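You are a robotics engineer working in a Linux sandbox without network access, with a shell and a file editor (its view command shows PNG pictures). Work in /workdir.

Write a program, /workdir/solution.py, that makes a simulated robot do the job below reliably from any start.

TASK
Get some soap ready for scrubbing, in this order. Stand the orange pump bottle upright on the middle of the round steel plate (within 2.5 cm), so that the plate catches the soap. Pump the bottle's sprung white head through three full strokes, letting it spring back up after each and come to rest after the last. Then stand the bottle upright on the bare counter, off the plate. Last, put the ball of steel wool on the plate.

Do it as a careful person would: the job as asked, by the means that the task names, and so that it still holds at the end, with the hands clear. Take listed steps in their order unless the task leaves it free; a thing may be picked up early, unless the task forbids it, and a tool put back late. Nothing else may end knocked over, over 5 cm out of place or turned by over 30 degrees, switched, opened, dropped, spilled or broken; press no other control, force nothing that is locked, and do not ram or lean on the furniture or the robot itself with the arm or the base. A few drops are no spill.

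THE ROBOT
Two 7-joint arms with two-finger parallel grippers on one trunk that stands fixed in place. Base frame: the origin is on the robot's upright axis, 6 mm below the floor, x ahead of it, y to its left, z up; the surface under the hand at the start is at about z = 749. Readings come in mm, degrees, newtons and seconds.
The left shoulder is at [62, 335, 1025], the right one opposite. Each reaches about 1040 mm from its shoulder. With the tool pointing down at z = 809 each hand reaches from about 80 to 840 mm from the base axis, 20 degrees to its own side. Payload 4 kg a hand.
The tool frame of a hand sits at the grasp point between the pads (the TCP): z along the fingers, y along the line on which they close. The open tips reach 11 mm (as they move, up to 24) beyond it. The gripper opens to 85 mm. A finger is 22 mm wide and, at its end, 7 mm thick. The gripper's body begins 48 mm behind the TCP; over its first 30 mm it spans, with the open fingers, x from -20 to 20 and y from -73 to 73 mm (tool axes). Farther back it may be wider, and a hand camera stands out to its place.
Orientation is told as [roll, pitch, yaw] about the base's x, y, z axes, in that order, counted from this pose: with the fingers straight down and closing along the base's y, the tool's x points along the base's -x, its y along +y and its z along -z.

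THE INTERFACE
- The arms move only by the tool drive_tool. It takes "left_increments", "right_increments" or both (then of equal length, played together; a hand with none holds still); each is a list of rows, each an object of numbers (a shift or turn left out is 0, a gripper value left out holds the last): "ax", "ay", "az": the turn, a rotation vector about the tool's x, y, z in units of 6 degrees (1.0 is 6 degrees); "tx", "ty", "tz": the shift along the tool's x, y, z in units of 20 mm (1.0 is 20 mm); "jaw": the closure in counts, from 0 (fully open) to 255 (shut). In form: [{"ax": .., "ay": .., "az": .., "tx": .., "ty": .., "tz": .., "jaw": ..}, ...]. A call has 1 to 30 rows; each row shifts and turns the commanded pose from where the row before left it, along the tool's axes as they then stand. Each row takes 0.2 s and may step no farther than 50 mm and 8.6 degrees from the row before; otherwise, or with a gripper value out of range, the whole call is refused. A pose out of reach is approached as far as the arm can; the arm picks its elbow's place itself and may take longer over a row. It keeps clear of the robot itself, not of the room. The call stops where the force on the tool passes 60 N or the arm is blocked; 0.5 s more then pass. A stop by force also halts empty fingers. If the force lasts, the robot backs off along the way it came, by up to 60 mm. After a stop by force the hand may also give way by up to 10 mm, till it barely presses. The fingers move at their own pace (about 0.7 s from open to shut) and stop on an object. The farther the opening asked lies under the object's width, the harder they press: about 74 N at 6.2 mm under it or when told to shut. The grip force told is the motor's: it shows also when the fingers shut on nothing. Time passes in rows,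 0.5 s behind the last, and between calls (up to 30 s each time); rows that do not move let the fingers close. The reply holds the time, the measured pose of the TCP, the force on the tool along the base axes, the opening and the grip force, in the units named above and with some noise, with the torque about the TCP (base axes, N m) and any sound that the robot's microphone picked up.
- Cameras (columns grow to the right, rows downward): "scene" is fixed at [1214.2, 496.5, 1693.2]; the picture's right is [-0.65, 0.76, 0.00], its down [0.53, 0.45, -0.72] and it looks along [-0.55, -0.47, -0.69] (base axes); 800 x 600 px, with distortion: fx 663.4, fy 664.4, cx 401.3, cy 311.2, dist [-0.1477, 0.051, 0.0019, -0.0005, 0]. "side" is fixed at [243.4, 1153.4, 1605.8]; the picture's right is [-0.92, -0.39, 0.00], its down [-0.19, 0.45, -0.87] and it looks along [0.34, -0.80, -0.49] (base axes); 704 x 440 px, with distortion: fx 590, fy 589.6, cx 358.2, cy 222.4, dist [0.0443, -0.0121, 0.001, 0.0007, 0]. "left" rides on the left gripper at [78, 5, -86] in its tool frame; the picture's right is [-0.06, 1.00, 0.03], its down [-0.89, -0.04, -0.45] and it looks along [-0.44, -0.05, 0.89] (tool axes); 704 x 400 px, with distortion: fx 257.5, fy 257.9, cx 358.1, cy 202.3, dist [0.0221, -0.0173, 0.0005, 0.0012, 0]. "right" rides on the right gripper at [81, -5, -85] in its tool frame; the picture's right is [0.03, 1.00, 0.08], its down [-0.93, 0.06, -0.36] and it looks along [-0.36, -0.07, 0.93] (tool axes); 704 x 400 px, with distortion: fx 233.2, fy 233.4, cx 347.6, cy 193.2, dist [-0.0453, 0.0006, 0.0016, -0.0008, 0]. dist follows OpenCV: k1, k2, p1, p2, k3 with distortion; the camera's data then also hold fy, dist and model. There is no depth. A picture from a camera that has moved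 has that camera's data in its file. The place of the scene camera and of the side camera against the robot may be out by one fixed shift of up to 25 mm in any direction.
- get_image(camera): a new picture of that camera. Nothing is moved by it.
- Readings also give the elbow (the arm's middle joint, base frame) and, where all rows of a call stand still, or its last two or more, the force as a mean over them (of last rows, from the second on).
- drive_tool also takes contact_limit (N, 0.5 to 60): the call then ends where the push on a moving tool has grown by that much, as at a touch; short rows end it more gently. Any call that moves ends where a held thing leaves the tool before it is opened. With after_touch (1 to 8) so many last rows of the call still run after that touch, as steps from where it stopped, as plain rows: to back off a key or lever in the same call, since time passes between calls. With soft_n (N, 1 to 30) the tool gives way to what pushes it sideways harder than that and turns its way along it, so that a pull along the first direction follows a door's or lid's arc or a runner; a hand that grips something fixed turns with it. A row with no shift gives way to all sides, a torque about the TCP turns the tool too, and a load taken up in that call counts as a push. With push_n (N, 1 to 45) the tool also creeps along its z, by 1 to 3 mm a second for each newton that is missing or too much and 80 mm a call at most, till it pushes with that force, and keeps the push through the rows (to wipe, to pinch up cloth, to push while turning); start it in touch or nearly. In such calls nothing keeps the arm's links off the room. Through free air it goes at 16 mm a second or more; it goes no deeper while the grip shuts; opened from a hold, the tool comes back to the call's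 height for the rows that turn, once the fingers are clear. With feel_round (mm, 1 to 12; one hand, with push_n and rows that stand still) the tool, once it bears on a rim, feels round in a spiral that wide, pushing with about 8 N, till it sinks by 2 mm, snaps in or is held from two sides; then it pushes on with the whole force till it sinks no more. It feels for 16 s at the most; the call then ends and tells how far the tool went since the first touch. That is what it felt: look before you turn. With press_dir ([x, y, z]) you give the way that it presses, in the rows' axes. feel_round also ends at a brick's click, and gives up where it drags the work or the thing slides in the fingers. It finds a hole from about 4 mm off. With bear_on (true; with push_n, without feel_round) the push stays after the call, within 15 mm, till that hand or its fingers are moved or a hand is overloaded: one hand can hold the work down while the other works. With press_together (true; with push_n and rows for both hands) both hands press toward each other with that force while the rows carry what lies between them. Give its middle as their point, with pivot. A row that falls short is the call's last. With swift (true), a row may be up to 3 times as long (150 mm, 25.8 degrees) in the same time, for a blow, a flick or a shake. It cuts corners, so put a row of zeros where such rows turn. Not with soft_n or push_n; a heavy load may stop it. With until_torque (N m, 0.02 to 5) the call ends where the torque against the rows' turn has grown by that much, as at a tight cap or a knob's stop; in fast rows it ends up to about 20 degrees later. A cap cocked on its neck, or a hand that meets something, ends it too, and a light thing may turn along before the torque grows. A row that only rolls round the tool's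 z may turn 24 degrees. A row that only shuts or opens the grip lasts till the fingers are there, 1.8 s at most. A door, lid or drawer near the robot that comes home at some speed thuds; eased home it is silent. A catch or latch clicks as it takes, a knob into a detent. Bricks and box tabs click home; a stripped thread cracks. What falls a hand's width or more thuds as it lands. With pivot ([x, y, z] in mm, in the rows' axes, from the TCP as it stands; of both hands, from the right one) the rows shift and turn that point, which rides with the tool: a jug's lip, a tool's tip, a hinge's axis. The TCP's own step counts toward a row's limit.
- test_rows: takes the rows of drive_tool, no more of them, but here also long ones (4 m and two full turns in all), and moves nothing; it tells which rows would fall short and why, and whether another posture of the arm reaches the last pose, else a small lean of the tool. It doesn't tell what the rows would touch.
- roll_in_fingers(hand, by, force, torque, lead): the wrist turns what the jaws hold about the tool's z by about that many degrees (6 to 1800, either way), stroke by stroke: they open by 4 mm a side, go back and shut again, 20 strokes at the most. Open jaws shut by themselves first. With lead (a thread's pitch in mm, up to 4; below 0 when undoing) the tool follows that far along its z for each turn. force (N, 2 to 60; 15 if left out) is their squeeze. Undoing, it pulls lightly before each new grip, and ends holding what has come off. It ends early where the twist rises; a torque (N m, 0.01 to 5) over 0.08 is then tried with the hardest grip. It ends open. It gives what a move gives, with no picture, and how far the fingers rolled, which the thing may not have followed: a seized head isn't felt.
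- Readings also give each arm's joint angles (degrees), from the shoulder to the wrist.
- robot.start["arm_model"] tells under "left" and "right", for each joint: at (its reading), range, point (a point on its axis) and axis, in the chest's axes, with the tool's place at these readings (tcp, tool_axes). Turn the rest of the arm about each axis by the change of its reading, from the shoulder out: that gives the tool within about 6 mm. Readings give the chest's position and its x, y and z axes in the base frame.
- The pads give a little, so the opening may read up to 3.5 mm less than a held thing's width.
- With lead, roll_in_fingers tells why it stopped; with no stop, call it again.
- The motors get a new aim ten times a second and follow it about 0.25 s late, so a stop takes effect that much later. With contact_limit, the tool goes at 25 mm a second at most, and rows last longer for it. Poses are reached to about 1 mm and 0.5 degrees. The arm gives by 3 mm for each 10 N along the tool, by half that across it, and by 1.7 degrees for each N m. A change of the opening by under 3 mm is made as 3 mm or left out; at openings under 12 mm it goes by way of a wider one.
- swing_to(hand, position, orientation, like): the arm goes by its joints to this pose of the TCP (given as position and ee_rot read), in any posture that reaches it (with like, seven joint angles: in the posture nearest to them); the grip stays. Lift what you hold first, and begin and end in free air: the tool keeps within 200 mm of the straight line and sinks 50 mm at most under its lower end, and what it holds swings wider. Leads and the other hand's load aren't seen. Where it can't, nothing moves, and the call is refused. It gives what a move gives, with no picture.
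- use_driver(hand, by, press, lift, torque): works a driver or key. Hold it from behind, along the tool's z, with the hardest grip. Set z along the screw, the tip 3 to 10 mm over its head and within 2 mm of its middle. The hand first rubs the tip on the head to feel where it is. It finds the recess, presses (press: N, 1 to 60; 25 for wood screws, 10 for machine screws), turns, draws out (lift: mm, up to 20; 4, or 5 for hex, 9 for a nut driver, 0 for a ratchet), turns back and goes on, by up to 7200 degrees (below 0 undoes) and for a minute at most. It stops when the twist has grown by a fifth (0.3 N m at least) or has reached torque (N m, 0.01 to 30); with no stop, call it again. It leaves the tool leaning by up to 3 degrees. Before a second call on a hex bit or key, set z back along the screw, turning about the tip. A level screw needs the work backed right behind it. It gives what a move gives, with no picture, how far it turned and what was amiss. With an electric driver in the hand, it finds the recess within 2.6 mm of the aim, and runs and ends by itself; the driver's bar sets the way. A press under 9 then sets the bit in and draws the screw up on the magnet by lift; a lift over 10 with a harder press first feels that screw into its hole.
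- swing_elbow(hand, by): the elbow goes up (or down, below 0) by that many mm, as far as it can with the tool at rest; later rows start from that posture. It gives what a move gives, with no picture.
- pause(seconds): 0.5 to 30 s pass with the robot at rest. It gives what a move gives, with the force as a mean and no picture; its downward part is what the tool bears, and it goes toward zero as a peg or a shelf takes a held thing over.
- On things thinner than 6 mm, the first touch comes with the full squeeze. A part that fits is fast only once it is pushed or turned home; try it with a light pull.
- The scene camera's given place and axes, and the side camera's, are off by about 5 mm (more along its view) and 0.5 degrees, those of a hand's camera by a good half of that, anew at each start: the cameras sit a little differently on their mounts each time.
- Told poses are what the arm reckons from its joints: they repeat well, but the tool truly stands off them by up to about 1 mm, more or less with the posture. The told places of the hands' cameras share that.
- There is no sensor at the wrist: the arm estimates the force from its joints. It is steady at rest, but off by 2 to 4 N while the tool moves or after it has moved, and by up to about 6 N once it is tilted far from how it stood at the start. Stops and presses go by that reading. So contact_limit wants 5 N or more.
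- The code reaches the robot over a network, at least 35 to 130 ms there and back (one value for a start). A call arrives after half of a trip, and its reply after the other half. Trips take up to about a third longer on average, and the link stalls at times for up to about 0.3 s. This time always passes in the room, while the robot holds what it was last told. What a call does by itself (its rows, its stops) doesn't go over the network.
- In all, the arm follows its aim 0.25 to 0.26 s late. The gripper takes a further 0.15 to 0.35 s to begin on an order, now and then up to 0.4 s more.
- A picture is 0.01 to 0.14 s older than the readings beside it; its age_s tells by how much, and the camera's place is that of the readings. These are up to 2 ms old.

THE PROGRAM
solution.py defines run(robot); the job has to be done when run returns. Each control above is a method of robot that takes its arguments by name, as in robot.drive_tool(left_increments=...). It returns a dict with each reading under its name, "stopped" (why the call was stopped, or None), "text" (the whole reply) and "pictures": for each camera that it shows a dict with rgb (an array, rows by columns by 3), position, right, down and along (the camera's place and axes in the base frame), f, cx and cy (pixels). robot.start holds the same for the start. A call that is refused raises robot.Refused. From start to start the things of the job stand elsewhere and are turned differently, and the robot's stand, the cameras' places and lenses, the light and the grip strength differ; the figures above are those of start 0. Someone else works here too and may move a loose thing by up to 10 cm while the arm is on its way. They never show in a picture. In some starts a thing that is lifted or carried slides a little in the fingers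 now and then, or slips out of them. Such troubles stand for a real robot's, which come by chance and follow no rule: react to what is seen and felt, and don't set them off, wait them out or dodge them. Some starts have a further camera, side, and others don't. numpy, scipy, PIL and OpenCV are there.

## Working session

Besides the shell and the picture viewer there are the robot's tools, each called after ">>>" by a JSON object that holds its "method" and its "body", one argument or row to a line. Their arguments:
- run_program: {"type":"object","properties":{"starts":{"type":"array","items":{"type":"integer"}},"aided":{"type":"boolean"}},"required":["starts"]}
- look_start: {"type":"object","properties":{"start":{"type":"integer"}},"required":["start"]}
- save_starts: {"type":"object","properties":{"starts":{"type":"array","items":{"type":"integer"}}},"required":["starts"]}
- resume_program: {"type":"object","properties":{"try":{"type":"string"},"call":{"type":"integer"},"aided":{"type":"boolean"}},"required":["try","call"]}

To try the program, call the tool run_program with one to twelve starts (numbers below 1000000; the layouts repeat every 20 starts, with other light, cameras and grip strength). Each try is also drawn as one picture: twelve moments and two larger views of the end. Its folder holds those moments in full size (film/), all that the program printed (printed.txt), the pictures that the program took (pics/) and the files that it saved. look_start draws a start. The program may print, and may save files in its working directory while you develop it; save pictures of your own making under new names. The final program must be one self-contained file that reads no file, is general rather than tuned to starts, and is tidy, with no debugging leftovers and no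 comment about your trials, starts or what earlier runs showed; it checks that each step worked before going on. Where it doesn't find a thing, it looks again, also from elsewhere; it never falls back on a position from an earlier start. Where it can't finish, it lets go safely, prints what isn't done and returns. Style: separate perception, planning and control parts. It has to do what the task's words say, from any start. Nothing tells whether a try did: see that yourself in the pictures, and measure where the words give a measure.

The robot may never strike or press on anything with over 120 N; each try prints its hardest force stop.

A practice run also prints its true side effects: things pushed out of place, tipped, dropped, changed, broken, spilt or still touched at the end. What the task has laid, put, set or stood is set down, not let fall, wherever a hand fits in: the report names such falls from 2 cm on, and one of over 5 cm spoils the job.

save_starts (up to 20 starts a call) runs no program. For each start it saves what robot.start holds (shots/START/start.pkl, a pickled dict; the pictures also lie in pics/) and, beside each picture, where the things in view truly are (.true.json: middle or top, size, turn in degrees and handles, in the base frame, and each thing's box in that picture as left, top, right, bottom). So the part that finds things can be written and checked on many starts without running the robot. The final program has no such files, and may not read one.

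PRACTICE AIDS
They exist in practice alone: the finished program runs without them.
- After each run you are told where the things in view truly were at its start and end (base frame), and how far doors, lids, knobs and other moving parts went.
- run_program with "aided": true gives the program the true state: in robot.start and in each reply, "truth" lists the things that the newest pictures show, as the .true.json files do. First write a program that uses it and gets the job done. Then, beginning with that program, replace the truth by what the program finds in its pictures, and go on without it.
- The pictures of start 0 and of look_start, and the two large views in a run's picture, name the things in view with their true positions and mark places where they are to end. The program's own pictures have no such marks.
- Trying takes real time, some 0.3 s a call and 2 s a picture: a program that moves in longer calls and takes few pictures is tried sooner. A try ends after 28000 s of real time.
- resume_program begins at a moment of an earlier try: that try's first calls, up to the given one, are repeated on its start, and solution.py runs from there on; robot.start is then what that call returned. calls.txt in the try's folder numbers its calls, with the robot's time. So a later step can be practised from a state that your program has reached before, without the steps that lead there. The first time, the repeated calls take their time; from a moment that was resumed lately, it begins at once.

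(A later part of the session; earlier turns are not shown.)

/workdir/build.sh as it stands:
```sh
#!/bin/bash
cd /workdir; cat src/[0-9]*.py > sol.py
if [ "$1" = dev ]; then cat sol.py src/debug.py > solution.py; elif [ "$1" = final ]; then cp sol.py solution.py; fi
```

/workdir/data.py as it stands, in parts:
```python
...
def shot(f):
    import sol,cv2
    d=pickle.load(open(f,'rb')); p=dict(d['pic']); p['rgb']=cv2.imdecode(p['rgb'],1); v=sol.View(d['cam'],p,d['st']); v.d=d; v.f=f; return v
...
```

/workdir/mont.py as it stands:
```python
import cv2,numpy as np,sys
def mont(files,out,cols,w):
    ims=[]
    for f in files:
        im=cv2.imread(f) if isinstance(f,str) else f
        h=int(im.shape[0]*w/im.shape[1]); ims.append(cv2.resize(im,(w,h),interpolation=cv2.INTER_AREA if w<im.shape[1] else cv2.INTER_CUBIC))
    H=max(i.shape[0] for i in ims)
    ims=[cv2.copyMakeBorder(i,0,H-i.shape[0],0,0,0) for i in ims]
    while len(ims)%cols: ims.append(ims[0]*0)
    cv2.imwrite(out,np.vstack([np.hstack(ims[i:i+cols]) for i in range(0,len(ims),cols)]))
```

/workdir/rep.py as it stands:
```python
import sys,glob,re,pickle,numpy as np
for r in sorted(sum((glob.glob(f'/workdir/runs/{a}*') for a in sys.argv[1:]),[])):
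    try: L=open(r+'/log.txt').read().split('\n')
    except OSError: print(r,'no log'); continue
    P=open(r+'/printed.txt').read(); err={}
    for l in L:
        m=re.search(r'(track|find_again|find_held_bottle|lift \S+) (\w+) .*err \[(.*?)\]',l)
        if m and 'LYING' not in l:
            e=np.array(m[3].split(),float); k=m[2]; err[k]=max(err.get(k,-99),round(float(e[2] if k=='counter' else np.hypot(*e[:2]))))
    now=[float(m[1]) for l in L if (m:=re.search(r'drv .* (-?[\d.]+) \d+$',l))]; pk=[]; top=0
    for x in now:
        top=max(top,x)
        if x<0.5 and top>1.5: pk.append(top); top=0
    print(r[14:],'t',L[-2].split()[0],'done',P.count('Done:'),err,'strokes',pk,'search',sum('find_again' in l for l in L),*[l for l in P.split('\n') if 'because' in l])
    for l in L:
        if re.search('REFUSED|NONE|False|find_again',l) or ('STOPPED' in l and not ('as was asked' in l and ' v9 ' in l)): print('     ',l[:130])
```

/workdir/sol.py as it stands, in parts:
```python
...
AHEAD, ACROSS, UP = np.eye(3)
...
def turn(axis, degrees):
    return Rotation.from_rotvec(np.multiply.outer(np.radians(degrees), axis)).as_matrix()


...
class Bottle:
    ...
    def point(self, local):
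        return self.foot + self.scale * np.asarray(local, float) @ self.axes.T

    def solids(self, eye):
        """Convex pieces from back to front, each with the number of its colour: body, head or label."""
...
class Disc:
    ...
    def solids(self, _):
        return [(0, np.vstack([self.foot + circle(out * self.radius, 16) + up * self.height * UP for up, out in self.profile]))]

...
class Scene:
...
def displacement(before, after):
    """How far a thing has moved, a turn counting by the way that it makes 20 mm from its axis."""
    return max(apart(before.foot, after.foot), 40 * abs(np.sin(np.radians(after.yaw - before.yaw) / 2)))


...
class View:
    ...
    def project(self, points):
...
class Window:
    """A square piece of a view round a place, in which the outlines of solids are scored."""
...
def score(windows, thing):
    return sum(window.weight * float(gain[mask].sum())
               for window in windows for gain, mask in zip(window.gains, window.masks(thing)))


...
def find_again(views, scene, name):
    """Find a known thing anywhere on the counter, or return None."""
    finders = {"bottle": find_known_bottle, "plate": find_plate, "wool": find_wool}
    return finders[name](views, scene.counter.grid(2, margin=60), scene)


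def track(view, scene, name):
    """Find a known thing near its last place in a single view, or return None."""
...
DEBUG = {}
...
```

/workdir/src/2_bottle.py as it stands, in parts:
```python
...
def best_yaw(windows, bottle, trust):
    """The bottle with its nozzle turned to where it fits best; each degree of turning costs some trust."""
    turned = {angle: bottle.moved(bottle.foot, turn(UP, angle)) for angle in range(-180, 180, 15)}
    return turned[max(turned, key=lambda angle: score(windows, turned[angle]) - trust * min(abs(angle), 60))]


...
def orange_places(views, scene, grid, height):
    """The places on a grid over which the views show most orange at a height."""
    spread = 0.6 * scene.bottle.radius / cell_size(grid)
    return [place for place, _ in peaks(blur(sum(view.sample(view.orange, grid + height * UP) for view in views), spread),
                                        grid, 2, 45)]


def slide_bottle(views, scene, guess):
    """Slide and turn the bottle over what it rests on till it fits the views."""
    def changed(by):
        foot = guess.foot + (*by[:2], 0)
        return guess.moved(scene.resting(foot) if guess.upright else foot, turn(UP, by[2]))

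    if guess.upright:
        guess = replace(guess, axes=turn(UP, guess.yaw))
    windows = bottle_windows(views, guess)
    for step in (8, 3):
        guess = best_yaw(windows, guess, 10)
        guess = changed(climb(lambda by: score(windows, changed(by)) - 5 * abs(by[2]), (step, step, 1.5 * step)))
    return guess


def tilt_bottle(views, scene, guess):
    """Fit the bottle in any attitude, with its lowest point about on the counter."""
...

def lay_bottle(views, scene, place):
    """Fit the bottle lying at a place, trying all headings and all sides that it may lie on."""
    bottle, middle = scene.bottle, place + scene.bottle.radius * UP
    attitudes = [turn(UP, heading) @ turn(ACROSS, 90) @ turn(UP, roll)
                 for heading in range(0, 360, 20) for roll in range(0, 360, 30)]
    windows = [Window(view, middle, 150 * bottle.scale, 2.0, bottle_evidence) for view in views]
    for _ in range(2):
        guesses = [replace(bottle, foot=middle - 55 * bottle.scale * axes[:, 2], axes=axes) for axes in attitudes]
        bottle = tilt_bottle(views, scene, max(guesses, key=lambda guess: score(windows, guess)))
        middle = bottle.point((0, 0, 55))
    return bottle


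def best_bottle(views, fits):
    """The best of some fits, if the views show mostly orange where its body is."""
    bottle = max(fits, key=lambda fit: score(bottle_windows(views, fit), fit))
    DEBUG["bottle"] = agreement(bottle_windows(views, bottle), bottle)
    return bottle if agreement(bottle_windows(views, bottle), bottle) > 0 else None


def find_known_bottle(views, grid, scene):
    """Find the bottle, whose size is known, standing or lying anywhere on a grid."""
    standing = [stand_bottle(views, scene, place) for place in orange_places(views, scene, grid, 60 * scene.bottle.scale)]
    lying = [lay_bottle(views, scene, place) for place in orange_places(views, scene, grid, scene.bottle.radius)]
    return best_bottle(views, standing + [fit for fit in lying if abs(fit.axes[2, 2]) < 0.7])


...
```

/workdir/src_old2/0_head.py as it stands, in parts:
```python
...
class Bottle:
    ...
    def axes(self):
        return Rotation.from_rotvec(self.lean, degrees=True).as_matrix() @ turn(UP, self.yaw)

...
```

```bash
cd /workdir && export OMP_NUM_THREADS=1 && cat > t_fa.py <<'EOF'
from data import *; import sol,sys,time
from dataclasses import replace
np.set_printoptions(precision=2,suppress=True)
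def est_scene(v):
    e=v.d['est']; C={'counter':sol.Counter,'bottle':sol.Bottle,'plate':sol.Plate,'wool':sol.Wool,'carton':sol.Carton}
    return sol.Scene(**{k:C[k](**x) for k,x in e.items()})
if __name__=='__main__':
  for a in sys.argv[1:]:
    r,*ns=a.split(':'); V=[shot(f'runs/{r}/v{int(n):03d}.pkl') for n in ns]; S=est_scene(V[0]); t=time.time()
    b=sol.find_again(V,S,'bottle'); T=V[-1].d['T']['hand wash bottle']
    print(a,'NONE' if b is None else (b.point((0,0,60)),'tilt',round(np.degrees(np.arccos(b.axes[2,2]))),b.axes[:,2]),'| true',T.get('centre'),T.get('tilt'),round(time.time()-t,1),'s',round(sol.DEBUG['bottle'],2))
EOF
python3 t_fa.py 015_start0:23:24 015_start0:26:27 015_start7:13:14 015_start12:23:24 015_start2:13:14
```

```text
015_start0:23:24 (array([ 636.77, -191.31,  814.2 ]), 'tilt', 13, array([ 0.22, -0.03,  0.98])) | true [635.0, -192.0, 818.0] 14 1.4 s 0.63
015_start0:26:27 (array([ 634.54, -190.17,  819.46]), 'tilt', 13, array([ 0.23, -0.03,  0.97])) | true [635.0, -192.0, 818.0] 14 1.3 s 0.65
015_start7:13:14 (array([ 573.92, -114.12,  759.48]), 'tilt', 92, array([ 0.93,  0.38, -0.03])) | true [573.0, -116.0, 757.0] 89 1.3 s 0.64
015_start12:23:24 (array([840.85, -59.66, 806.78]), 'tilt', 90, array([-0.03, -1.  , -0.  ])) | true [841.0, -64.0, 806.0] 89 1.5 s 0.93
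015_start2:13:14 (array([698.58, -74.12, 927.92]), 'tilt', 0, array([0., 0., 1.])) | true [703.0, -75.0, 927.0] 0 1.3 s 0.94
```

```bash
cd /workdir && ./build.sh dev && cat hook_tip.py >> solution.py
```

```text
(no output)
```

>>> {"method": "run_program", "body": {
  "starts": [0,7,12,3,5,9],
  "aided": true
}}

```text
start 0: the program ran to its end; ended at 334 s after 205 calls; force stops 0; side effects: none; picture: runs/016_start0/film.png
truly, at the start (base frame, mm): hand wash bottle middle [387.0, -227.0, 809.0], turned -39.0 degrees; steel side plate middle [681.0, -195.0, 756.0], turned 94.0 degrees; hand wash pump middle [374.0, -243.0, 898.0], slid to -0.0 (shut 0.0, open 15.0); utility counter top [756.0, -43.0, 749.0], turned 133.0 degrees; steel scourer middle [800.0, 202.0, 765.0]; yard door bolt middle [292.0, -516.0, 1012.0], slid to 0.0 (shut 0.0, open 46.0); lantern charging cradle plug middle [596.0, -479.0, 917.0], turned -137.0 degrees; lantern charger wall switch middle [646.0, -425.0, 921.0], turned to -11.0 degrees (shut -11.0, open 11.0); lantern charging cradle middle [525.0, -308.0, 763.0], turned -137.0 degrees; lantern charging cradle cord middle [576.0, -444.0, 792.0]
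truly, at the end (base frame, mm): hand wash bottle middle [429.0, -204.0, 809.0], turned -39.0 degrees; steel side plate middle [681.0, -194.0, 756.0], turned 94.0 degrees; hand wash pump middle [416.0, -220.0, 898.0], slid to -0.0 (shut 0.0, open 15.0); utility counter top [756.0, -43.0, 749.0], turned 133.0 degrees; steel scourer middle [691.0, -198.0, 769.0]; yard door bolt middle [292.0, -516.0, 1012.0], slid to 0.0 (shut 0.0, open 46.0)
truly, parts that move: hand wash pump slides from 0 (shut) to 15 (open) mm: -0 at the start, -0 to 14.8 on the way, -0 at the end; yard door bolt slides from 0 (shut) to 46 (open) mm: 0 at the start, 0 to 0 on the way, 0 at the end; lantern charger wall switch turns from -11 (shut) to 11 (open) degrees: -11 at the start, -11 to -11 on the way, -11 at the end; top utility drawer slides from 0 (shut) to 295 (open) mm: 33 at the start, 33 to 33 on the way, 33 at the end; laundry cupboard door turns from 0 (shut) to 105 (open) degrees: 9.9 at the start, 9.9 to 9.9 on the way, 9.9 at the end
Done: find the things
Done: feel the counter's height
Done: stand the bottle on the plate
Done: pump three full strokes
Done: stand the bottle on the bare counter
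Done: put the steel wool on the plate

start 7: the program ran to its end; ended at 306 s after 204 calls; force stops 0; side effects: none; picture: runs/016_start7/film.png
truly, at the start (base frame, mm): hand wash bottle middle [411.0, -149.0, 787.0], turned -80.0 degrees; steel side plate middle [704.0, -122.0, 731.0], turned -88.0 degrees; hand wash pump middle [390.0, -152.0, 880.0], slid to -0.0 (shut 0.0, open 15.0); utility counter top [731.0, 52.0, 724.0], turned 142.0 degrees; steel scourer middle [629.0, 150.0, 741.0]; yard door bolt middle [325.0, -512.0, 979.0], slid to 0.0 (shut 0.0, open 48.0); lantern charging cradle plug middle [634.0, -426.0, 886.0], turned -128.0 degrees; lantern charger wall switch middle [677.0, -362.0, 890.0], turned to -11.0 degrees (shut -11.0, open 11.0); lantern charging cradle middle [533.0, -260.0, 738.0], turned -128.0 degrees; lantern charging cradle cord middle [609.0, -395.0, 763.0]
truly, at the end (base frame, mm): hand wash bottle middle [416.0, -186.0, 787.0], turned -79.0 degrees; steel side plate middle [706.0, -120.0, 731.0], turned -89.0 degrees; hand wash pump middle [396.0, -190.0, 880.0], slid to -0.0 (shut 0.0, open 15.0); utility counter top [731.0, 52.0, 724.0], turned 142.0 degrees; steel scourer middle [718.0, -105.0, 745.0]; yard door bolt middle [325.0, -512.0, 979.0], slid to 0.0 (shut 0.0, open 48.0)
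truly, parts that move: hand wash pump slides from 0 (shut) to 15 (open) mm: -0 at the start, -0 to 15.5 on the way, -0 at the end; yard door bolt slides from 0 (shut) to 48 (open) mm: 0 at the start, 0 to 0 on the way, 0 at the end; lantern charger wall switch turns from -11 (shut) to 11 (open) degrees: -11 at the start, -11 to -11 on the way, -11 at the end; top utility drawer slides from 0 (shut) to 309 (open) mm: 0 at the start, 0 to 0 on the way, 0 at the end
Done: find the things
Done: feel the counter's height
Done: stand the bottle on the plate
Done: pump three full strokes
Done: stand the bottle on the bare counter
Done: put the steel wool on the plate

start 12: the program ran to its end; ended at 282 s after 184 calls; force stops 0; side effects: none; picture: runs/016_start12/film.png
truly, at the start (base frame, mm): hand wash bottle middle [525.0, -133.0, 839.0], turned -21.0 degrees; steel side plate middle [717.0, 33.0, 778.0], turned 125.0 degrees; hand wash pump middle [517.0, -155.0, 941.0], slid to -0.0 (shut 0.0, open 17.0); utility counter top [850.0, -54.0, 770.0], turned 138.0 degrees; steel scourer middle [787.0, 166.0, 788.0]; lantern charging cradle middle [610.0, -381.0, 784.0], turned -132.0 degrees
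truly, at the end (base frame, mm): hand wash bottle middle [637.0, -138.0, 839.0], turned 166.0 degrees; steel side plate middle [712.0, 18.0, 778.0], turned 125.0 degrees; hand wash pump middle [642.0, -115.0, 941.0], slid to -0.0 (shut 0.0, open 17.0); utility counter top [850.0, -54.0, 770.0], turned 138.0 degrees; steel scourer middle [714.0, 8.0, 792.0]
truly, parts that move: hand wash pump slides from 0 (shut) to 17 (open) mm: -0 at the start, -0 to 17 on the way, -0 at the end; lantern charger wall switch turns from -11 (shut) to 11 (open) degrees: -11 at the start, -11 to -11 on the way, -11 at the end; yard door bolt slides from 0 (shut) to 53 (open) mm: 0 at the start, 0 to 0 on the way, 0 at the end; top utility drawer slides from 0 (shut) to 340 (open) mm: 0 at the start, 0 to 0 on the way, 0 at the end
Done: find the things
Done: feel the counter's height
Done: stand the bottle on the plate
Done: pump three full strokes
Done: stand the bottle on the bare counter
Done: put the steel wool on the plate

start 3: the program ran to its end; ended at 265 s after 177 calls; force stops 0; side effects: none; picture: runs/016_start3/film.png
truly, at the start (base frame, mm): hand wash bottle middle [591.0, 159.0, 943.0], turned -81.0 degrees; steel side plate middle [467.0, 358.0, 883.0], turned 94.0 degrees; hand wash pump middle [568.0, 155.0, 1045.0], slid to -0.0 (shut 0.0, open 17.0); utility counter top [600.0, 428.0, 875.0], turned 174.0 degrees; steel scourer middle [432.0, 585.0, 893.0]; lantern charging cradle middle [602.0, 25.0, 891.0], turned -96.0 degrees; lantern charger wall switch middle [794.0, 16.0, 1076.0], turned to -11.0 degrees (shut -11.0, open 11.0); lantern charging cradle plug middle [792.0, -68.0, 1071.0], turned -96.0 degrees; yard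 door bolt middle [559.0, -329.0, 1183.0], slid to 0.0 (shut 0.0, open 53.0); lantern charging cradle cord middle [748.0, -52.0, 926.0]; washing powder box middle [732.0, 496.0, 1006.0], turned -125.0 degrees; clothes peg middle [565.0, 726.0, 885.0], turned 138.0 degrees; clothes peg middle [575.0, 749.0, 885.0], turned 136.0 degrees
truly, at the end (base frame, mm): hand wash bottle middle [499.0, 179.0, 943.0], turned -81.0 degrees; steel side plate middle [468.0, 353.0, 883.0], turned 93.0 degrees; hand wash pump middle [476.0, 176.0, 1045.0], slid to -0.0 (shut 0.0, open 17.0); utility counter top [600.0, 428.0, 875.0], turned 174.0 degrees; steel scourer middle [464.0, 354.0, 897.0]; yard door bolt middle [559.0, -329.0, 1183.0], slid to 0.0 (shut 0.0, open 53.0); lantern charging cradle middle [602.0, 25.0, 891.0], turned -96.0 degrees
truly, parts that move: hand wash pump slides from 0 (shut) to 17 (open) mm: -0 at the start, -0 to 16.9 on the way, -0 at the end; lantern charger wall switch turns from -11 (shut) to 11 (open) degrees: -11 at the start, -11 to -11 on the way, -11 at the end; yard door bolt slides from 0 (shut) to 53 (open) mm: 0 at the start, 0 to 0 on the way, 0 at the end; top utility drawer slides from 0 (shut) to 337 (open) mm: 0 at the start, 0 to 0 on the way, 0 at the end
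Done: find the things
Done: feel the counter's height
Done: stand the bottle on the plate
Done: pump three full strokes
Done: stand the bottle on the bare counter
Done: put the steel wool on the plate

start 5: the program ran to its end; ended at 342 s after 224 calls; force stops 0; side effects: hand wash tipped; hand wash was dropped, not set down; hand wash bottle was let fall 4 cm into its place; picture: runs/016_start5/film.png
truly, at the start (base frame, mm): hand wash bottle middle [287.0, -227.0, 753.0], turned -125.0 degrees; steel side plate middle [648.0, 57.0, 699.0], turned -118.0 degrees; hand wash pump middle [270.0, -215.0, 844.0], slid to -0.0 (shut 0.0, open 15.0); utility counter top [720.0, -28.0, 692.0], turned 136.0 degrees; steel scourer middle [809.0, 107.0, 708.0]; lantern charger wall switch middle [625.0, -424.0, 853.0], turned to -11.0 degrees (shut -11.0, open 11.0); lantern charging cradle plug middle [576.0, -482.0, 849.0], turned -134.0 degrees; lantern charging cradle middle [496.0, -311.0, 705.0], turned -134.0 degrees; checked towel middle [488.0, 558.0, 947.0], its own corners [[595.0, 474.0, 819.0], [409.0, 656.0, 809.0], [379.0, 637.0, 819.0], [571.0, 464.0, 810.0]], 9% lying open; lantern charging cradle cord middle [556.0, -450.0, 729.0]
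truly, at the end (base frame, mm): hand wash bottle middle [618.0, -118.0, 724.0], turned 178.0 degrees; steel side plate middle [648.0, 60.0, 699.0], turned -118.0 degrees; hand wash pump middle [615.0, -209.0, 747.0], slid to -0.0 (shut 0.0, open 15.0); utility counter top [720.0, -28.0, 692.0], turned 136.0 degrees; steel scourer middle [809.0, 107.0, 708.0]; yard door bolt middle [267.0, -534.0, 939.0], slid to 0.0 (shut 0.0, open 47.0)
truly, parts that move: hand wash pump slides from 0 (shut) to 15 (open) mm: -0 at the start, -0 to 15.1 on the way, -0 at the end; lantern charger wall switch turns from -11 (shut) to 11 (open) degrees: -11 at the start, -11 to -11 on the way, -11 at the end; yard door bolt slides from 0 (shut) to 47 (open) mm: 0 at the start, 0 to 0 on the way, 0 at the end; top utility drawer slides from 0 (shut) to 302 (open) mm: 0 at the start, 0 to 0 on the way, 0 at the end; laundry cupboard door turns from 0 (shut) to 105 (open) degrees: 0 at the start, 0 to 0 on the way, 0 at the end
Done: find the things
Done: feel the counter's height
Done: stand the bottle on the plate
Done: pump three full strokes
Stopped because the hand does not get to the bottle. Not done: stand the bottle on the bare counter; put the steel wool on the plate

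start 9: the program ran to its end; ended at 231 s after 118 calls; force stops 0; side effects: hand wash tipped; hand wash bottle was let fall 4 cm into its place; picture: runs/016_start9/film.png
truly, at the start (base frame, mm): hand wash bottle middle [710.0, 241.0, 842.0], turned -101.0 degrees; steel side plate middle [396.0, 402.0, 784.0], turned 167.0 degrees; hand wash pump middle [688.0, 245.0, 942.0], slid to -0.0 (shut 0.0, open 16.0); utility counter top [549.0, 472.0, 776.0], turned 176.0 degrees; steel scourer middle [550.0, 660.0, 794.0]; washing powder box middle [651.0, 529.0, 892.0], turned -149.0 degrees; yard door bolt middle [531.0, -267.0, 1048.0], slid to 0.0 (shut 0.0, open 51.0); lantern charging cradle middle [563.0, 79.0, 791.0], turned -94.0 degrees; lantern charging cradle plug middle [751.0, -6.0, 949.0], turned -94.0 degrees; lantern charger wall switch middle [750.0, 76.0, 953.0], turned to -11.0 degrees (shut -11.0, open 11.0); lantern charging cradle cord middle [710.0, 6.0, 817.0]; clothes peg middle [474.0, 763.0, 785.0], turned -170.0 degrees
truly, at the end (base frame, mm): hand wash bottle middle [619.0, 386.0, 811.0], turned 41.0 degrees; steel side plate middle [396.0, 402.0, 784.0], turned 167.0 degrees; hand wash pump middle [552.0, 458.0, 835.0], slid to -0.0 (shut 0.0, open 16.0); utility counter top [549.0, 472.0, 776.0], turned 176.0 degrees; steel scourer middle [550.0, 660.0, 794.0]; yard door bolt middle [531.0, -267.0, 1048.0], slid to 0.0 (shut 0.0, open 51.0)
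truly, parts that move: hand wash pump slides from 0 (shut) to 16 (open) mm: -0 at the start, -0 to -0 on the way, -0 at the end; yard door bolt slides from 0 (shut) to 51 (open) mm: 0 at the start, 0 to 0 on the way, 0 at the end; lantern charger wall switch turns from -11 (shut) to 11 (open) degrees: -11 at the start, -11 to -11 on the way, -11 at the end; bag clip arm turns from 0 (shut) to 60 (open) degrees: -0 at the start, -0 to -0 on the way, -0 at the end
Done: find the things
Done: feel the counter's height
Stopped because the hand does not get to the bottle. Not done: stand the bottle on the plate; pump three full strokes; stand the bottle on the bare counter; put the steel wool on the plate
```

```bash
cd /workdir && python3 rep.py 016 | cut -c1-170
```

```text
016_start0 t 324 done 6 {'counter': 0, 'bottle': 6, 'plate': 6, 'wool': 5} strokes [14.8, 14.8, 14.8] search 6
      64 v12 track bottle NONE q 0.0 (0.2s)
      75 v14 find_again bottle [ 471.7 -198.9  749.3] -130 err [0.7 2.1 0.3] 1 q 72.0 (1.3s)
      75 v14 find_again plate [ 681.6 -193.8  749.3] 0 err [0.6 1.2 0.3] 0 q [62. 19.] (0.1s)
      208 v27 HOOK tipped False
      221 v29 find_again bottle [ 624.8 -184.3  756.1] -105 LYING [ 0.2 -0.1  1. ] err [-9.2  5.7  7.1] 22 q 55.0 (1.4s)
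      221 v29 find_again plate [ 681.6 -193.8  749.3] 0 err [0.6 1.2 0.3] 0 q [61. 16.] (0.1s)
      284 v37 HOOK wool False
      292 v39 find_again wool [ 703.7 -132.1  753.3] 0 err [-0.3  0.9  0.3] 0 q [69. 24.] (0.2s)
      292 v39 find_again plate [ 680.3 -192.4  749.3] 0 err [-0.7  2.6  0.3] 0 q [82. 19.] (0.1s)
016_start12 t 282 done 6 {'counter': 0, 'bottle': 5, 'plate': 10, 'wool': 6} strokes [17.0, 17.0, 17.0] search 4
      168 v22 HOOK tipped False
      177 v24 find_again bottle [738.1  51.4 802. ] -52 LYING [ 0.6 -0.8  0.2] err [-35.9  57.4  43. ] -176 q 84.0 (1.6s)
      177 v24 find_again plate [716.7  23.4 769.5] 0 err [ 4.7  4.4 -0.5] 0 q [70. 23.] (0.2s)
      240 v32 HOOK wool False
      249 v34 find_again wool [758.3 117.6 769.5] 0 err [ 6.3  1.6 -0.5] 0 q [75. 22.] (0.3s)
      249 v34 find_again plate [715.2  24.8 769.5] 0 err [ 3.2  5.8 -0.5] 0 q [71. 24.] (0.2s)
016_start3 t 258 done 6 {'counter': -1, 'bottle': 4, 'plate': 2, 'wool': 4} strokes [16.9, 16.9, 16.9] search 4
      162 v22 HOOK tipped False
      170 v24 find_again bottle [471.1 327.5 878.4] -171 err [ 0.1  0.5 -0.6] 0 q 56.0 (1.6s)
      170 v24 find_again plate [467.1 358.7 874.4] 0 err [ 0.1  0.7 -0.6] 0 q [78. 16.] (0.2s)
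      220 v32 HOOK wool False
      229 v34 find_again wool [453.5 421.  878.4] 0 err [-0.5  2.  -0.6] 0 q [74. 24.] (0.3s)
      229 v34 find_again plate [467.1 358.7 874.4] 0 err [ 0.1  0.7 -0.6] 0 q [74. 17.] (0.2s)
016_start5 t 334 done 4 {'counter': 0, 'bottle': 9, 'plate': 5} strokes [15.1, 15.1, 15.1] search 12 Stopped because the hand does not get to the bottle. Not done: stand 
      204 v22 HOOK tipped False
      217 v24 find_again bottle [621.8 -52.4 721.3] -92 LYING [-0. -1. -0.] err [ 3.8 65.6 32.3] 180 q 75.0 (1.4s)
      217 v24 find_again plate [649.9  63.2 691.5] 0 err [ 1.9  3.2 -0.5] 0 q [65. 19.] (0.1s)
      241 v29 find_again bottle [621.6 -51.9 722.4] -92 LYING [-0. -1. -0.] err [ 3.6 66.1 33.4] 180 q 74.0 (1.4s)
      241 v29 find_again plate [649.9  63.2 691.5] 0 err [ 1.9  3.2 -0.5] 0 q [66. 19.] (0.1s)
      264 v34 find_again bottle [621.5 -51.8 722.3] -92 LYING [-0. -1. -0.] err [ 3.5 66.2 33.3] 180 q 74.0 (1.4s)
      264 v34 find_again plate [649.9  63.2 691.5] 0 err [ 1.9  3.2 -0.5] 0 q [68. 21.] (0.1s)
      288 v39 find_again bottle [621.9 -52.2 722.1] -93 LYING [-0. -1. -0.] err [ 3.9 65.8 33.1] 179 q 76.0 (1.4s)
      288 v39 find_again plate [649.9  63.2 691.5] 0 err [ 1.9  3.2 -0.5] 0 q [65. 18.] (0.1s)
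      311 v44 find_again bottle [621.1 -52.  722.9] -92 LYING [-0. -1. -0.] err [ 3.1 66.  33.9] -180 q 76.0 (1.3s)
      311 v44 find_again plate [649.9  63.2 691.5] 0 err [ 1.9  3.2 -0.5] 0 q [67. 19.] (0.1s)
      334 v49 find_again bottle [621.5 -52.  724.3] -92 LYING [-0. -1. -0.] err [ 3.5 66.  35.3] -180 q 75.0 (1.4s)
      334 v49 find_again plate [649.9  63.2 691.5] 0 err [ 1.9  3.2 -0.5] 0 q [67. 18.] (0.1s)
016_start7 t 298 done 6 {'counter': 0, 'bottle': 7, 'plate': 7, 'wool': 6} strokes [15.5, 15.5, 15.5] search 4
      70 v12 STOPPED drive_tool stopped in row 6 (right hand): the held thing left the tool; the commanded pose is now the measured one
      75 v12 HOOK tipped False
      86 v14 find_again bottle [ 414.1 -146.9  724.1] -173 err [2.1 2.1 0.1] -3 q 86.0 (1.4s)
      86 v14 find_again plate [ 704.  -117.3  724.1] 0 err [-0.   4.7  0.1] 0 q [73. 19.] (0.1s)
      114 v18 STOPPED drive_tool stopped in row 7 (right hand): the force on the tool changed by as much as was asked; the commanded pos
      229 v28 STOPPED drive_tool stopped in row 4 (right hand): the force on the tool changed by as much as was asked; the commanded pos
      256 v32 HOOK wool False
      268 v34 find_again wool [684.6 -55.8 728.1] 0 err [ 2.6 -1.8  0.1] 0 q [72. 21.] (0.2s)
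      268 v34 find_again plate [ 707.1 -119.8  724.1] 0 err [1.1 1.2 0.1] 0 q [82. 19.] (0.1s)
016_start9 t 226 done 2 {'counter': 0, 'bottle': 5, 'plate': 5} strokes [] search 12 Stopped because the hand does not get to the bottle. Not done: stand the bottle on th
      83 v12 HOOK tipped False
      96 v14 find_again bottle [655.9 335.8 815.9] 129 LYING [-0.6  0.8  0. ] err [ 37.9 -48.2  47.9] -180 q 78.0 (1.6s)
      96 v14 find_again plate [396.  407.2 775.7] 0 err [ 0.   5.2 -0.3] 0 q [56. 21.] (0.1s)
      131 v19 find_again bottle [594.7 413.  823.3] -52 LYING [ 0.6 -0.8 -0.1] err [-23.3  29.   55.3] -1 q 42.0 (1.5s)
      131 v19 find_again plate [393.7 403.4 775.7] 0 err [-2.3  1.4 -0.3] 0 q [56. 21.] (0.2s)
      158 v24 find_again bottle [591.2 414.  837.2] -47 LYING [ 0.7 -0.7 -0.3] err [-27.8  28.   69.2] 2 q 49.0 (1.6s)
      158 v24 find_again plate [395.7 403.2 775.7] 0 err [-0.3  1.2 -0.3] 0 q [56. 25.] (0.2s)
      180 v28 find_again bottle [594.1 414.8 830.8] -52 LYING [ 0.6 -0.8 -0.2] err [-24.9  28.8  62.8] -3 q 52.0 (1.6s)
      180 v28 find_again plate [395.7 403.2 775.7] 0 err [-0.3  1.2 -0.3] 0 q [55. 25.] (0.2s)
      204 v32 find_again bottle [592.1 413.2 831.4] -48 LYING [ 0.6 -0.7 -0.3] err [-26.9  27.2  63.4] 1 q 49.0 (1.5s)
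      204 v32 find_again plate [393.7 403.4 775.7] 0 err [-2.3  1.4 -0.3] 0 q [62. 20.] (0.1s)
      226 v36 find_again bottle [593.8 413.4 824.2] -49 LYING [ 0.6 -0.7 -0.2] err [-25.2  27.4  56.2] 0 q 44.0 (1.5s)
      226 v36 find_again plate [393.7 403.4 775.7] 0 err [-2.3  1.4 -0.3] 0 q [60. 21.] (0.1s)
```

```bash
cd /workdir && grep -v "drv" runs/016_start5/log.txt | sed -n '/HOOK/,$p' | cut -c1-190 | head -40; echo; grep -v "drv" runs/016_start9/log.txt | sed -n '/HOOK/,$p' | cut -c1-190 | head -24
```

```text
204 v22 HOOK tipped False
206 v22 viewpoint left tilt 15 cost 9.1 span 0 [48. 47.  2. 24. -1. 94. -3.] (0.2s)
212 v23 viewpoint left tilt 30 cost 9.7 span 0 [32. 21.  2. 81.  3. 48.  8.] (0.2s)
217 v24 find_again bottle [621.8 -52.4 721.3] -92 LYING [-0. -1. -0.] err [ 3.8 65.6 32.3] 180 q 75.0 (1.4s)
217 v24 find_again plate [649.9  63.2 691.5] 0 err [ 1.9  3.2 -0.5] 0 q [65. 19.] (0.1s)
217 v24 pick left tilt 33 cost 15.5 span 66 [64. 65. 18. 55. 19. 58. 22.] (1.8s)
225 v25 track bottle [624.6 -48.8 721.3] -92 LYING [-0. -1. -0.] err [ 6.6 69.2 32.3] 180 q 79.0 (0.1s)
228 v26 track bottle [625.6 -48.4 721.3] -92 LYING [-0. -1. -0.] err [ 7.6 69.6 32.3] 180 q 80.0 (0.1s)
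231 v27 track bottle [690.1 -74.6 721.3] -148 LYING [-0.8 -0.5 -0. ] err [72.1 43.4 32.3] 124 q 71.0 (0.1s)
233 v27 viewpoint left tilt 15 cost 9.0 span 0 [47. 47.  1. 23. -0. 95. -3.] (0.2s)
236 v28 viewpoint left tilt 30 cost 9.7 span 0 [31. 22.  2. 80.  3. 49.  8.] (0.2s)
241 v29 find_again bottle [621.6 -51.9 722.4] -92 LYING [-0. -1. -0.] err [ 3.6 66.1 33.4] 180 q 74.0 (1.4s)
241 v29 find_again plate [649.9  63.2 691.5] 0 err [ 1.9  3.2 -0.5] 0 q [66. 19.] (0.1s)
241 v29 pick left tilt 33 cost 16.7 span 66 [64. 64. 18. 55. 19. 58. 23.] (1.7s)
249 v30 track bottle [624.4 -48.5 722.4] -92 LYING [-0. -1. -0.] err [ 6.4 69.5 33.4] -180 q 78.0 (0.1s)
251 v31 track bottle [625.3 -47.5 722.4] -92 LYING [-0. -1. -0.] err [ 7.3 70.5 33.4] -180 q 78.0 (0.1s)
254 v32 track bottle [690.5 -74.6 722.4] -148 LYING [-0.9 -0.5 -0. ] err [72.5 43.4 33.4] 124 q 70.0 (0.1s)
256 v32 viewpoint left tilt 15 cost 9.0 span 0 [47. 47.  1. 23. -0. 95. -3.] (0.2s)
260 v33 viewpoint left tilt 30 cost 9.7 span 0 [31. 22.  2. 79.  3. 49.  8.] (0.2s)
264 v34 find_again bottle [621.5 -51.8 722.3] -92 LYING [-0. -1. -0.] err [ 3.5 66.2 33.3] 180 q 74.0 (1.4s)
264 v34 find_again plate [649.9  63.2 691.5] 0 err [ 1.9  3.2 -0.5] 0 q [68. 21.] (0.1s)
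264 v34 pick left tilt 33 cost 15.5 span 66 [64. 65. 18. 55. 19. 59. 22.] (1.7s)
272 v35 track bottle [625.1 -49.1 722.3] -93 LYING [-0. -1. -0.] err [ 7.1 68.9 33.3] 179 q 78.0 (0.1s)
275 v36 track bottle [625.2 -48.3 722.3] -92 LYING [-0. -1. -0.] err [ 7.2 69.7 33.3] 180 q 77.0 (0.1s)
278 v37 track bottle [642.3 -55.8 722.3] -140 LYING [-0.8 -0.6 -0. ] err [24.3 62.2 33.3] 132 q 67.0 (0.1s)
280 v37 viewpoint left tilt 15 cost 9.1 span 0 [48. 47.  1. 24. -0. 94. -3.] (0.2s)
283 v38 viewpoint left tilt 30 cost 9.7 span 0 [33. 21.  2. 81.  3. 48.  7.] (0.2s)
288 v39 find_again bottle [621.9 -52.2 722.1] -93 LYING [-0. -1. -0.] err [ 3.9 65.8 33.1] 179 q 76.0 (1.4s)
288 v39 find_again plate [649.9  63.2 691.5] 0 err [ 1.9  3.2 -0.5] 0 q [65. 18.] (0.1s)
288 v39 pick left tilt 33 cost 15.5 span 66 [64. 64. 19. 55. 19. 58. 23.] (1.7s)
296 v40 track bottle [624.9 -48.7 722.1] -92 LYING [-0. -1. -0.] err [ 6.9 69.3 33.1] 180 q 78.0 (0.1s)
298 v41 track bottle [625.9 -47.4 722.1] -92 LYING [-0. -1. -0.] err [ 7.9 70.6 33.1] 180 q 78.0 (0.1s)
301 v42 track bottle [638.3 -51.2 722.1] -137 LYING [-0.7 -0.7 -0. ] err [20.3 66.8 33.1] 135 q 71.0 (0.1s)
304 v42 viewpoint left tilt 15 cost 9.1 span 0 [48. 47.  1. 24. -0. 94. -3.] (0.2s)
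306 v43 viewpoint left tilt 30 cost 9.7 span 0 [33. 21.  2. 81.  3. 48.  7.] (0.2s)
311 v44 find_again bottle [621.1 -52.  722.9] -92 LYING [-0. -1. -0.] err [ 3.1 66.  33.9] -180 q 76.0 (1.3s)
311 v44 find_again plate [649.9  63.2 691.5] 0 err [ 1.9  3.2 -0.5] 0 q [67. 19.] (0.1s)
311 v44 pick left tilt 33 cost 16.6 span 66 [64. 65. 18. 55. 19. 59. 22.] (1.5s)
319 v45 track bottle [625.1 -48.7 722.9] -92 LYING [-0. -1. -0.] err [ 7.1 69.3 33.9] 180 q 78.0 (0.1s)
321 v46 track bottle [625.8 -47.2 722.9] -92 LYING [-0. -1. -0.] err [ 7.8 70.8 33.9] 180 q 78.0 (0.1s)

83 v12 HOOK tipped False
87 v12 viewpoint left tilt 15 cost 9.1 span 0 [ 15.  11.  -0.  59.  -1.  95. -10.] (0.2s)
94 v13 viewpoint left tilt 15 cost 8.9 span 0 [-4. 11.  8. 58. -2. 95. 15.] (0.2s)
96 v14 find_again bottle [655.9 335.8 815.9] 129 LYING [-0.6  0.8  0. ] err [ 37.9 -48.2  47.9] -180 q 78.0 (1.6s)
96 v14 find_again plate [396.  407.2 775.7] 0 err [ 0.   5.2 -0.3] 0 q [56. 21.] (0.1s)
96 v14 pick left tilt 47 cost 22.6 span 69 [  23.   28.   23.  139.  -13.  -29. -113.] (0.5s)
113 v15 track bottle [646.4 333.5 815.9] 130 LYING [-0.6  0.8  0. ] err [ 28.4 -50.5  47.9] -179 q 68.0 (0.1s)
115 v16 track bottle [646.8 334.1 815.9] 129 LYING [-0.6  0.8  0. ] err [ 28.8 -49.9  47.9] -180 q 56.0 (0.1s)
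118 v17 track bottle [616.8 311.4 815.9] 111 LYING [-0.4  0.9  0. ] err [ -1.2 -72.6  47.9] 162 q 70.0 (0.1s)
120 v17 viewpoint left tilt 15 cost 9.1 span 0 [ 13.  10.  -0.  60.  -1.  95. -10.] (0.2s)
128 v18 viewpoint left tilt 15 cost 8.9 span 0 [-6. 12.  9. 57. -2. 96. 15.] (0.2s)
131 v19 find_again bottle [594.7 413.  823.3] -52 LYING [ 0.6 -0.8 -0.1] err [-23.3  29.   55.3] -1 q 42.0 (1.5s)
131 v19 find_again plate [393.7 403.4 775.7] 0 err [-2.3  1.4 -0.3] 0 q [56. 21.] (0.2s)
131 v19 pick left tilt 47 cost 18.7 span 69 [ 50.  45.  34. 102.  41.  37.  -8.] (1.3s)
142 v20 track bottle [592.3 409.1 823.3] -48 LYING [ 0.7 -0.7 -0.1] err [-25.7  25.1  55.3] 3 q 58.0 (0.1s)
145 v21 track bottle [582.9 414.9 823.3] -41 LYING [ 0.8 -0.7 -0.1] err [-35.1  30.9  55.3] 10 q 44.0 (0.1s)
148 v22 track bottle [659.  429.9 823.3] -98 LYING [-0.1 -1.  -0.1] err [40.  43.9 54.3] -48 q 68.0 (0.1s)
150 v22 viewpoint left tilt 15 cost 9.0 span 0 [ 2.  9. -0. 62. -0. 95.  2.] (0.2s)
155 v23 viewpoint left tilt 15 cost 9.3 span 0 [-21.  20.   1.  47.   1.  98.  26.] (0.2s)
158 v24 find_again bottle [591.2 414.  837.2] -47 LYING [ 0.7 -0.7 -0.3] err [-27.8  28.   69.2] 2 q 49.0 (1.6s)
158 v24 find_again plate [395.7 403.2 775.7] 0 err [-0.3  1.2 -0.3] 0 q [56. 25.] (0.2s)
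158 v24 pick left tilt 54 cost 19.8 span 69 [44. 56. 27. 81. 35. 63.  2.] (1.7s)
169 v25 track bottle [583.1 405.7 837.2] -37 LYING [ 0.8 -0.6 -0.3] err [-35.9  19.7  69.2] 12 q 44.0 (0.1s)
172 v26 track bottle [565.4 414.1 837.2] -21 LYING [ 0.9 -0.3 -0.3] err [-53.6  28.1  69.2] 28 q 58.0 (0.1s)
```

```bash
cd /workdir && export OMP_NUM_THREADS=1 && cat seq.py && python3 seq.py 016_start9 3 560 13 14 15 17 18 19
```

```text
from data import *; import sys,cv2
from mont import mont
r='runs/'+sys.argv[1]; ims=[]
for n in sys.argv[4:]:
    v=shot(f'{r}/v{int(n):03d}.pkl'); im=v.rgb[...,::-1].copy(); cv2.putText(im,f"{n} {v.d['cam'][0]} {' '.join(t[:8] for t in v.d['tag'][-3:])}",(5,22),0,0.7,(0,255,255),2); ims.append(im)
mont(ims,'m1.png',int(sys.argv[2]),int(sys.argv[3]))
```

View /workdir/m1.png

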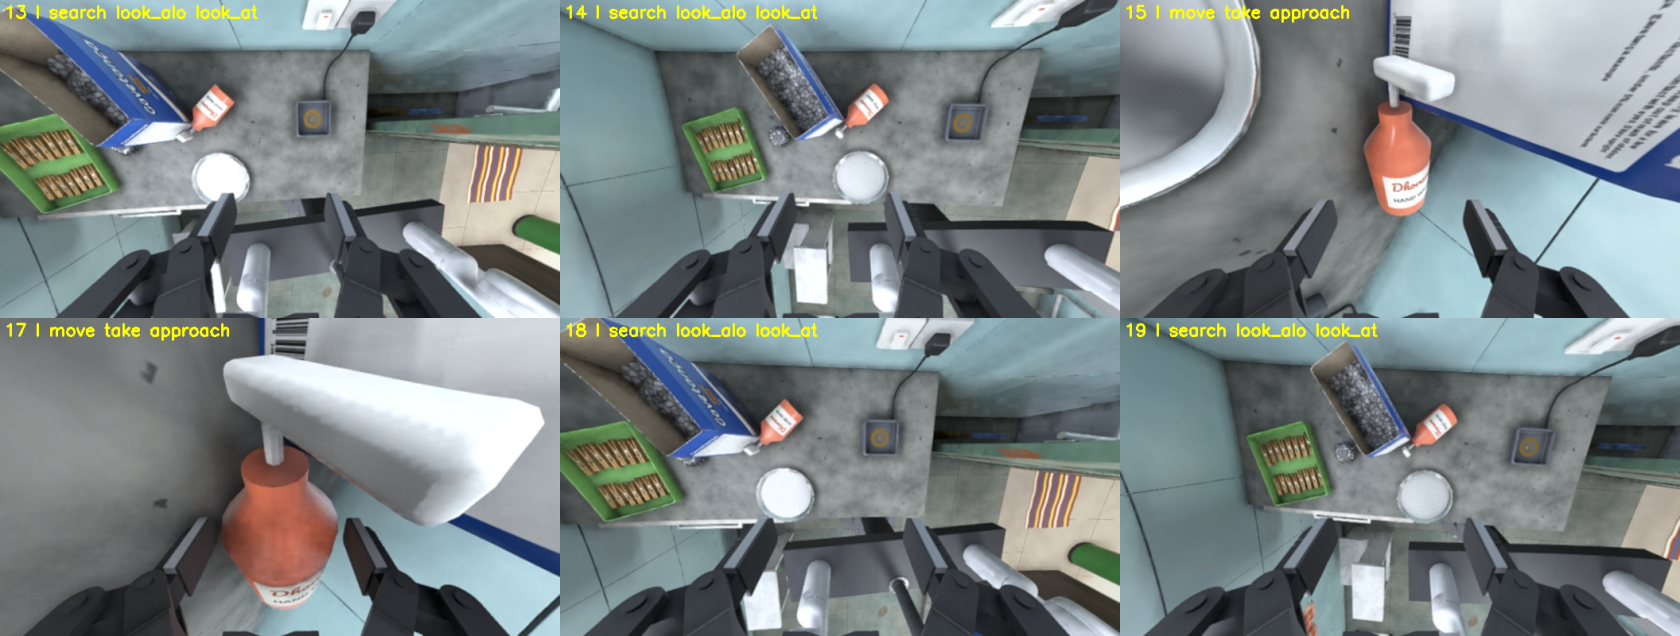

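```bash
cd /workdir && export OMP_NUM_THREADS=1 && python3 - <<'EOF'
import re
p='src/2_bottle.py'; s=open(p).read()
old=s[s.index('def lay_bottle'):s.index('def best_bottle')]
new='''def lay_bottle(views, scene, place, heading):
    """Fit the bottle lying at a place with about a given heading, trying all sides that it may lie on."""
    bottle, middle = scene.bottle, place + scene.bottle.radius * UP
    attitudes = [turn(UP, heading + off) @ turn(ACROSS, 90) @ turn(UP, roll)
                 for off in range(-36, 37, 18) for roll in range(0, 360, 30)]
    windows = [Window(view, middle, 150 * bottle.scale, 2.0, bottle_evidence) for view in views]
    for _ in range(2):
        guesses = [replace(bottle, foot=middle - 55 * bottle.scale * axes[:, 2], axes=axes) for axes in attitudes]
        bottle = tilt_bottle(views, scene, max(guesses, key=lambda guess: score(windows, guess)))
        middle = bottle.point((0, 0, 55))
    return bottle


'''
s=s.replace(old,new)
s=s.replace('''    lying = [lay_bottle(views, scene, place) for place in orange_places(views, scene, grid, scene.bottle.radius)]
''','''    lying = [lay_bottle(views, scene, place, heading)
             for place in orange_places(views, scene, grid, scene.bottle.radius) for heading in range(0, 360, 90)]
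''')
s=s.replace('''        guess = best_yaw(windows, guess, 10)
''','''        guess = best_yaw(windows, guess, 10) if guess.upright else guess
''')
open(p,'w').write(s)
EOF
./build.sh dev; python3 t_fa.py 015_start0:23:24 015_start7:13:14 015_start12:23:24 015_start2:13:14 016_start9:13:14 016_start9:18:19 016_start9:23:24 016_start9:27:28 016_start9:31:32 016_start5:23:24 016_start12:23:24 016_start0:28:29
cat > t_tr.py <<'EOF'
from t_fa import *
for a in sys.argv[1:]:
    r,*ns=a.split(':')
    for n in ns:
        v=shot(f'runs/{r}/v{int(n):03d}.pkl'); S=est_scene(v); b=sol.track(v,S,'bottle')
        print(r,n,'NONE' if b is None else (b.foot-S.bottle.foot,round(b.yaw-S.bottle.yaw),round(sol.displacement(S.bottle,b))),round(sol.DEBUG['bottle'],2))
EOF
python3 t_tr.py 016_start5:25:26:27:32:37:42 016_start9:15:16:17 016_start12:25:26:27 016_start0:30:31:32
```

```text
015_start0:23:24 (array([ 636.77, -191.31,  814.2 ]), 'tilt', 13, array([ 0.22, -0.03,  0.98])) | true [635.0, -192.0, 818.0] 14 3.1 s 0.63
015_start7:13:14 (array([ 574.01, -113.54,  758.74]), 'tilt', 90, array([ 0.93,  0.37, -0.01])) | true [573.0, -116.0, 757.0] 89 3.6 s 0.63
015_start12:23:24 (array([840.64, -59.58, 807.48]), 'tilt', 90, array([-0.04, -1.  , -0.  ])) | true [841.0, -64.0, 806.0] 89 3.7 s 0.93
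015_start2:13:14 (array([698.58, -74.12, 927.92]), 'tilt', 0, array([0., 0., 1.])) | true [703.0, -75.0, 927.0] 0 3.1 s 0.94
016_start9:13:14 (array([614.89, 386.65, 817.99]), 'tilt', 88, array([-0.63,  0.78,  0.03])) | true [618.0, 384.0, 811.0] 89 3.8 s 0.79
016_start9:18:19 (array([614.74, 386.48, 817.39]), 'tilt', 88, array([-0.63,  0.78,  0.03])) | true [618.0, 384.0, 811.0] 89 3.7 s 0.8
016_start9:23:24 (array([615.7 , 387.96, 818.7 ]), 'tilt', 88, array([-0.64,  0.77,  0.04])) | true [619.0, 386.0, 811.0] 89 3.8 s 0.68
016_start9:27:28 (array([616.06, 387.83, 818.36]), 'tilt', 87, array([-0.65,  0.75,  0.05])) | true [619.0, 386.0, 811.0] 89 3.5 s 0.77
016_start9:31:32 (array([615.74, 388.26, 817.43]), 'tilt', 88, array([-0.65,  0.76,  0.04])) | true [619.0, 386.0, 811.0] 89 3.3 s 0.79
016_start5:23:24 (array([ 619.31, -113.42,  721.45]), 'tilt', 90, array([-0.04, -1.  , -0.  ])) | true [618.0, -118.0, 724.0] 89 3.6 s 0.76
016_start12:23:24 (array([780.01,  -2.53, 814.58]), 'tilt', 80, array([ 0.6 , -0.78,  0.18])) | true [774.0, -6.0, 819.0] 81 3.5 s 0.83
016_start0:28:29 (array([ 636.26, -187.67,  814.79]), 'tilt', 12, array([ 0.19, -0.06,  0.98])) | true [634.0, -190.0, 818.0] 14 3.1 s 0.55
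016_start5 25 (array([2.82, 3.65, 0.  ]), 0, 5) 0.79
016_start5 26 (array([1.04, 0.43, 0.  ]), 0, 1) 0.8
016_start5 27 (array([-58.89,  -1.29,   0.  ]), 43, 59) 0.73
016_start5 32 (array([-55.03,  -0.72,   0.  ]), 40, 55) 0.73
016_start5 37 (array([-56.97,   0.02,   0.  ]), 41, 57) 0.71
016_start5 42 (array([-56.64,   0.31,   0.  ]), 41, 57) 0.75
016_start9 15 (array([-9.54, -2.28,  0.  ]), 1, 10) 0.68
016_start9 16 (array([0.44, 0.6 , 0.  ]), -1, 1) 0.56
016_start9 17 (array([-29.99, -22.75,   0.  ]), -19, 38) 0.7
016_start12 25 (array([-6.46,  0.09,  0.  ]), -1, 6) 0.75
016_start12 26 (array([ 0.4 , -0.55,  0.  ]), 0, 1) 0.77
016_start12 27 (array([ 0.32, -0.09,  0.  ]), 0, 0) 0.74
016_start0 30 (array([ 4.86, 11.07,  0.  ]), -20, 12) 0.15
016_start0 31 (array([-1.28, -3.47,  0.  ]), -3, 4) 0.47
016_start0 32 (array([-0.4 ,  1.14,  0.  ]), -10, 3) 0.67
```

```bash
cd /workdir && export OMP_NUM_THREADS=1 && cat show.py | head -30; cat > t_ov.py <<'EOF'
from t_fa import *; import cv2
from mont import mont
ims=[]
def draw(im,v,b,c):
    for _,p in b.solids(v.origin): cv2.polylines(im,[cv2.convexHull(v.project(p).astype(np.int32))],True,c,1)
for a in sys.argv[1:]:
    r,*ns=a.split(':')
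    for n in ns:
        v=shot(f'runs/{r}/v{int(n):03d}.pkl'); S=est_scene(v); b=sol.track(v,S,'bottle'); im=v.rgb[...,::-1].copy()
        draw(im,v,S.bottle,(0,255,0))
        if b: draw(im,v,b,(255,0,255))
        ims.append(im)
mont(ims,'m1.png',min(3,len(ims)),560)
EOF
python3 t_ov.py 016_start5:26:27 016_start9:17 016_start12:27 016_start0:30:32
```

```text
from data import *; import sol,cv2
def overlay(v,things,mid,half=125,cell=1.0):
    w=sol.Window(v,mid,half,cell,lambda v,g:[v.sample(v.rgb[...,i],g) for i in(2,1,0)]); im=np.dstack(w.gains).astype(np.uint8).copy()
    for t,col in zip(things,((0,255,0),(255,0,255))):
        if t is None: continue
        for m in w.masks(t)[:2]: cv2.drawContours(im,cv2.findContours(m.astype(np.uint8),1,1)[0],-1,col,1)
    return im
```

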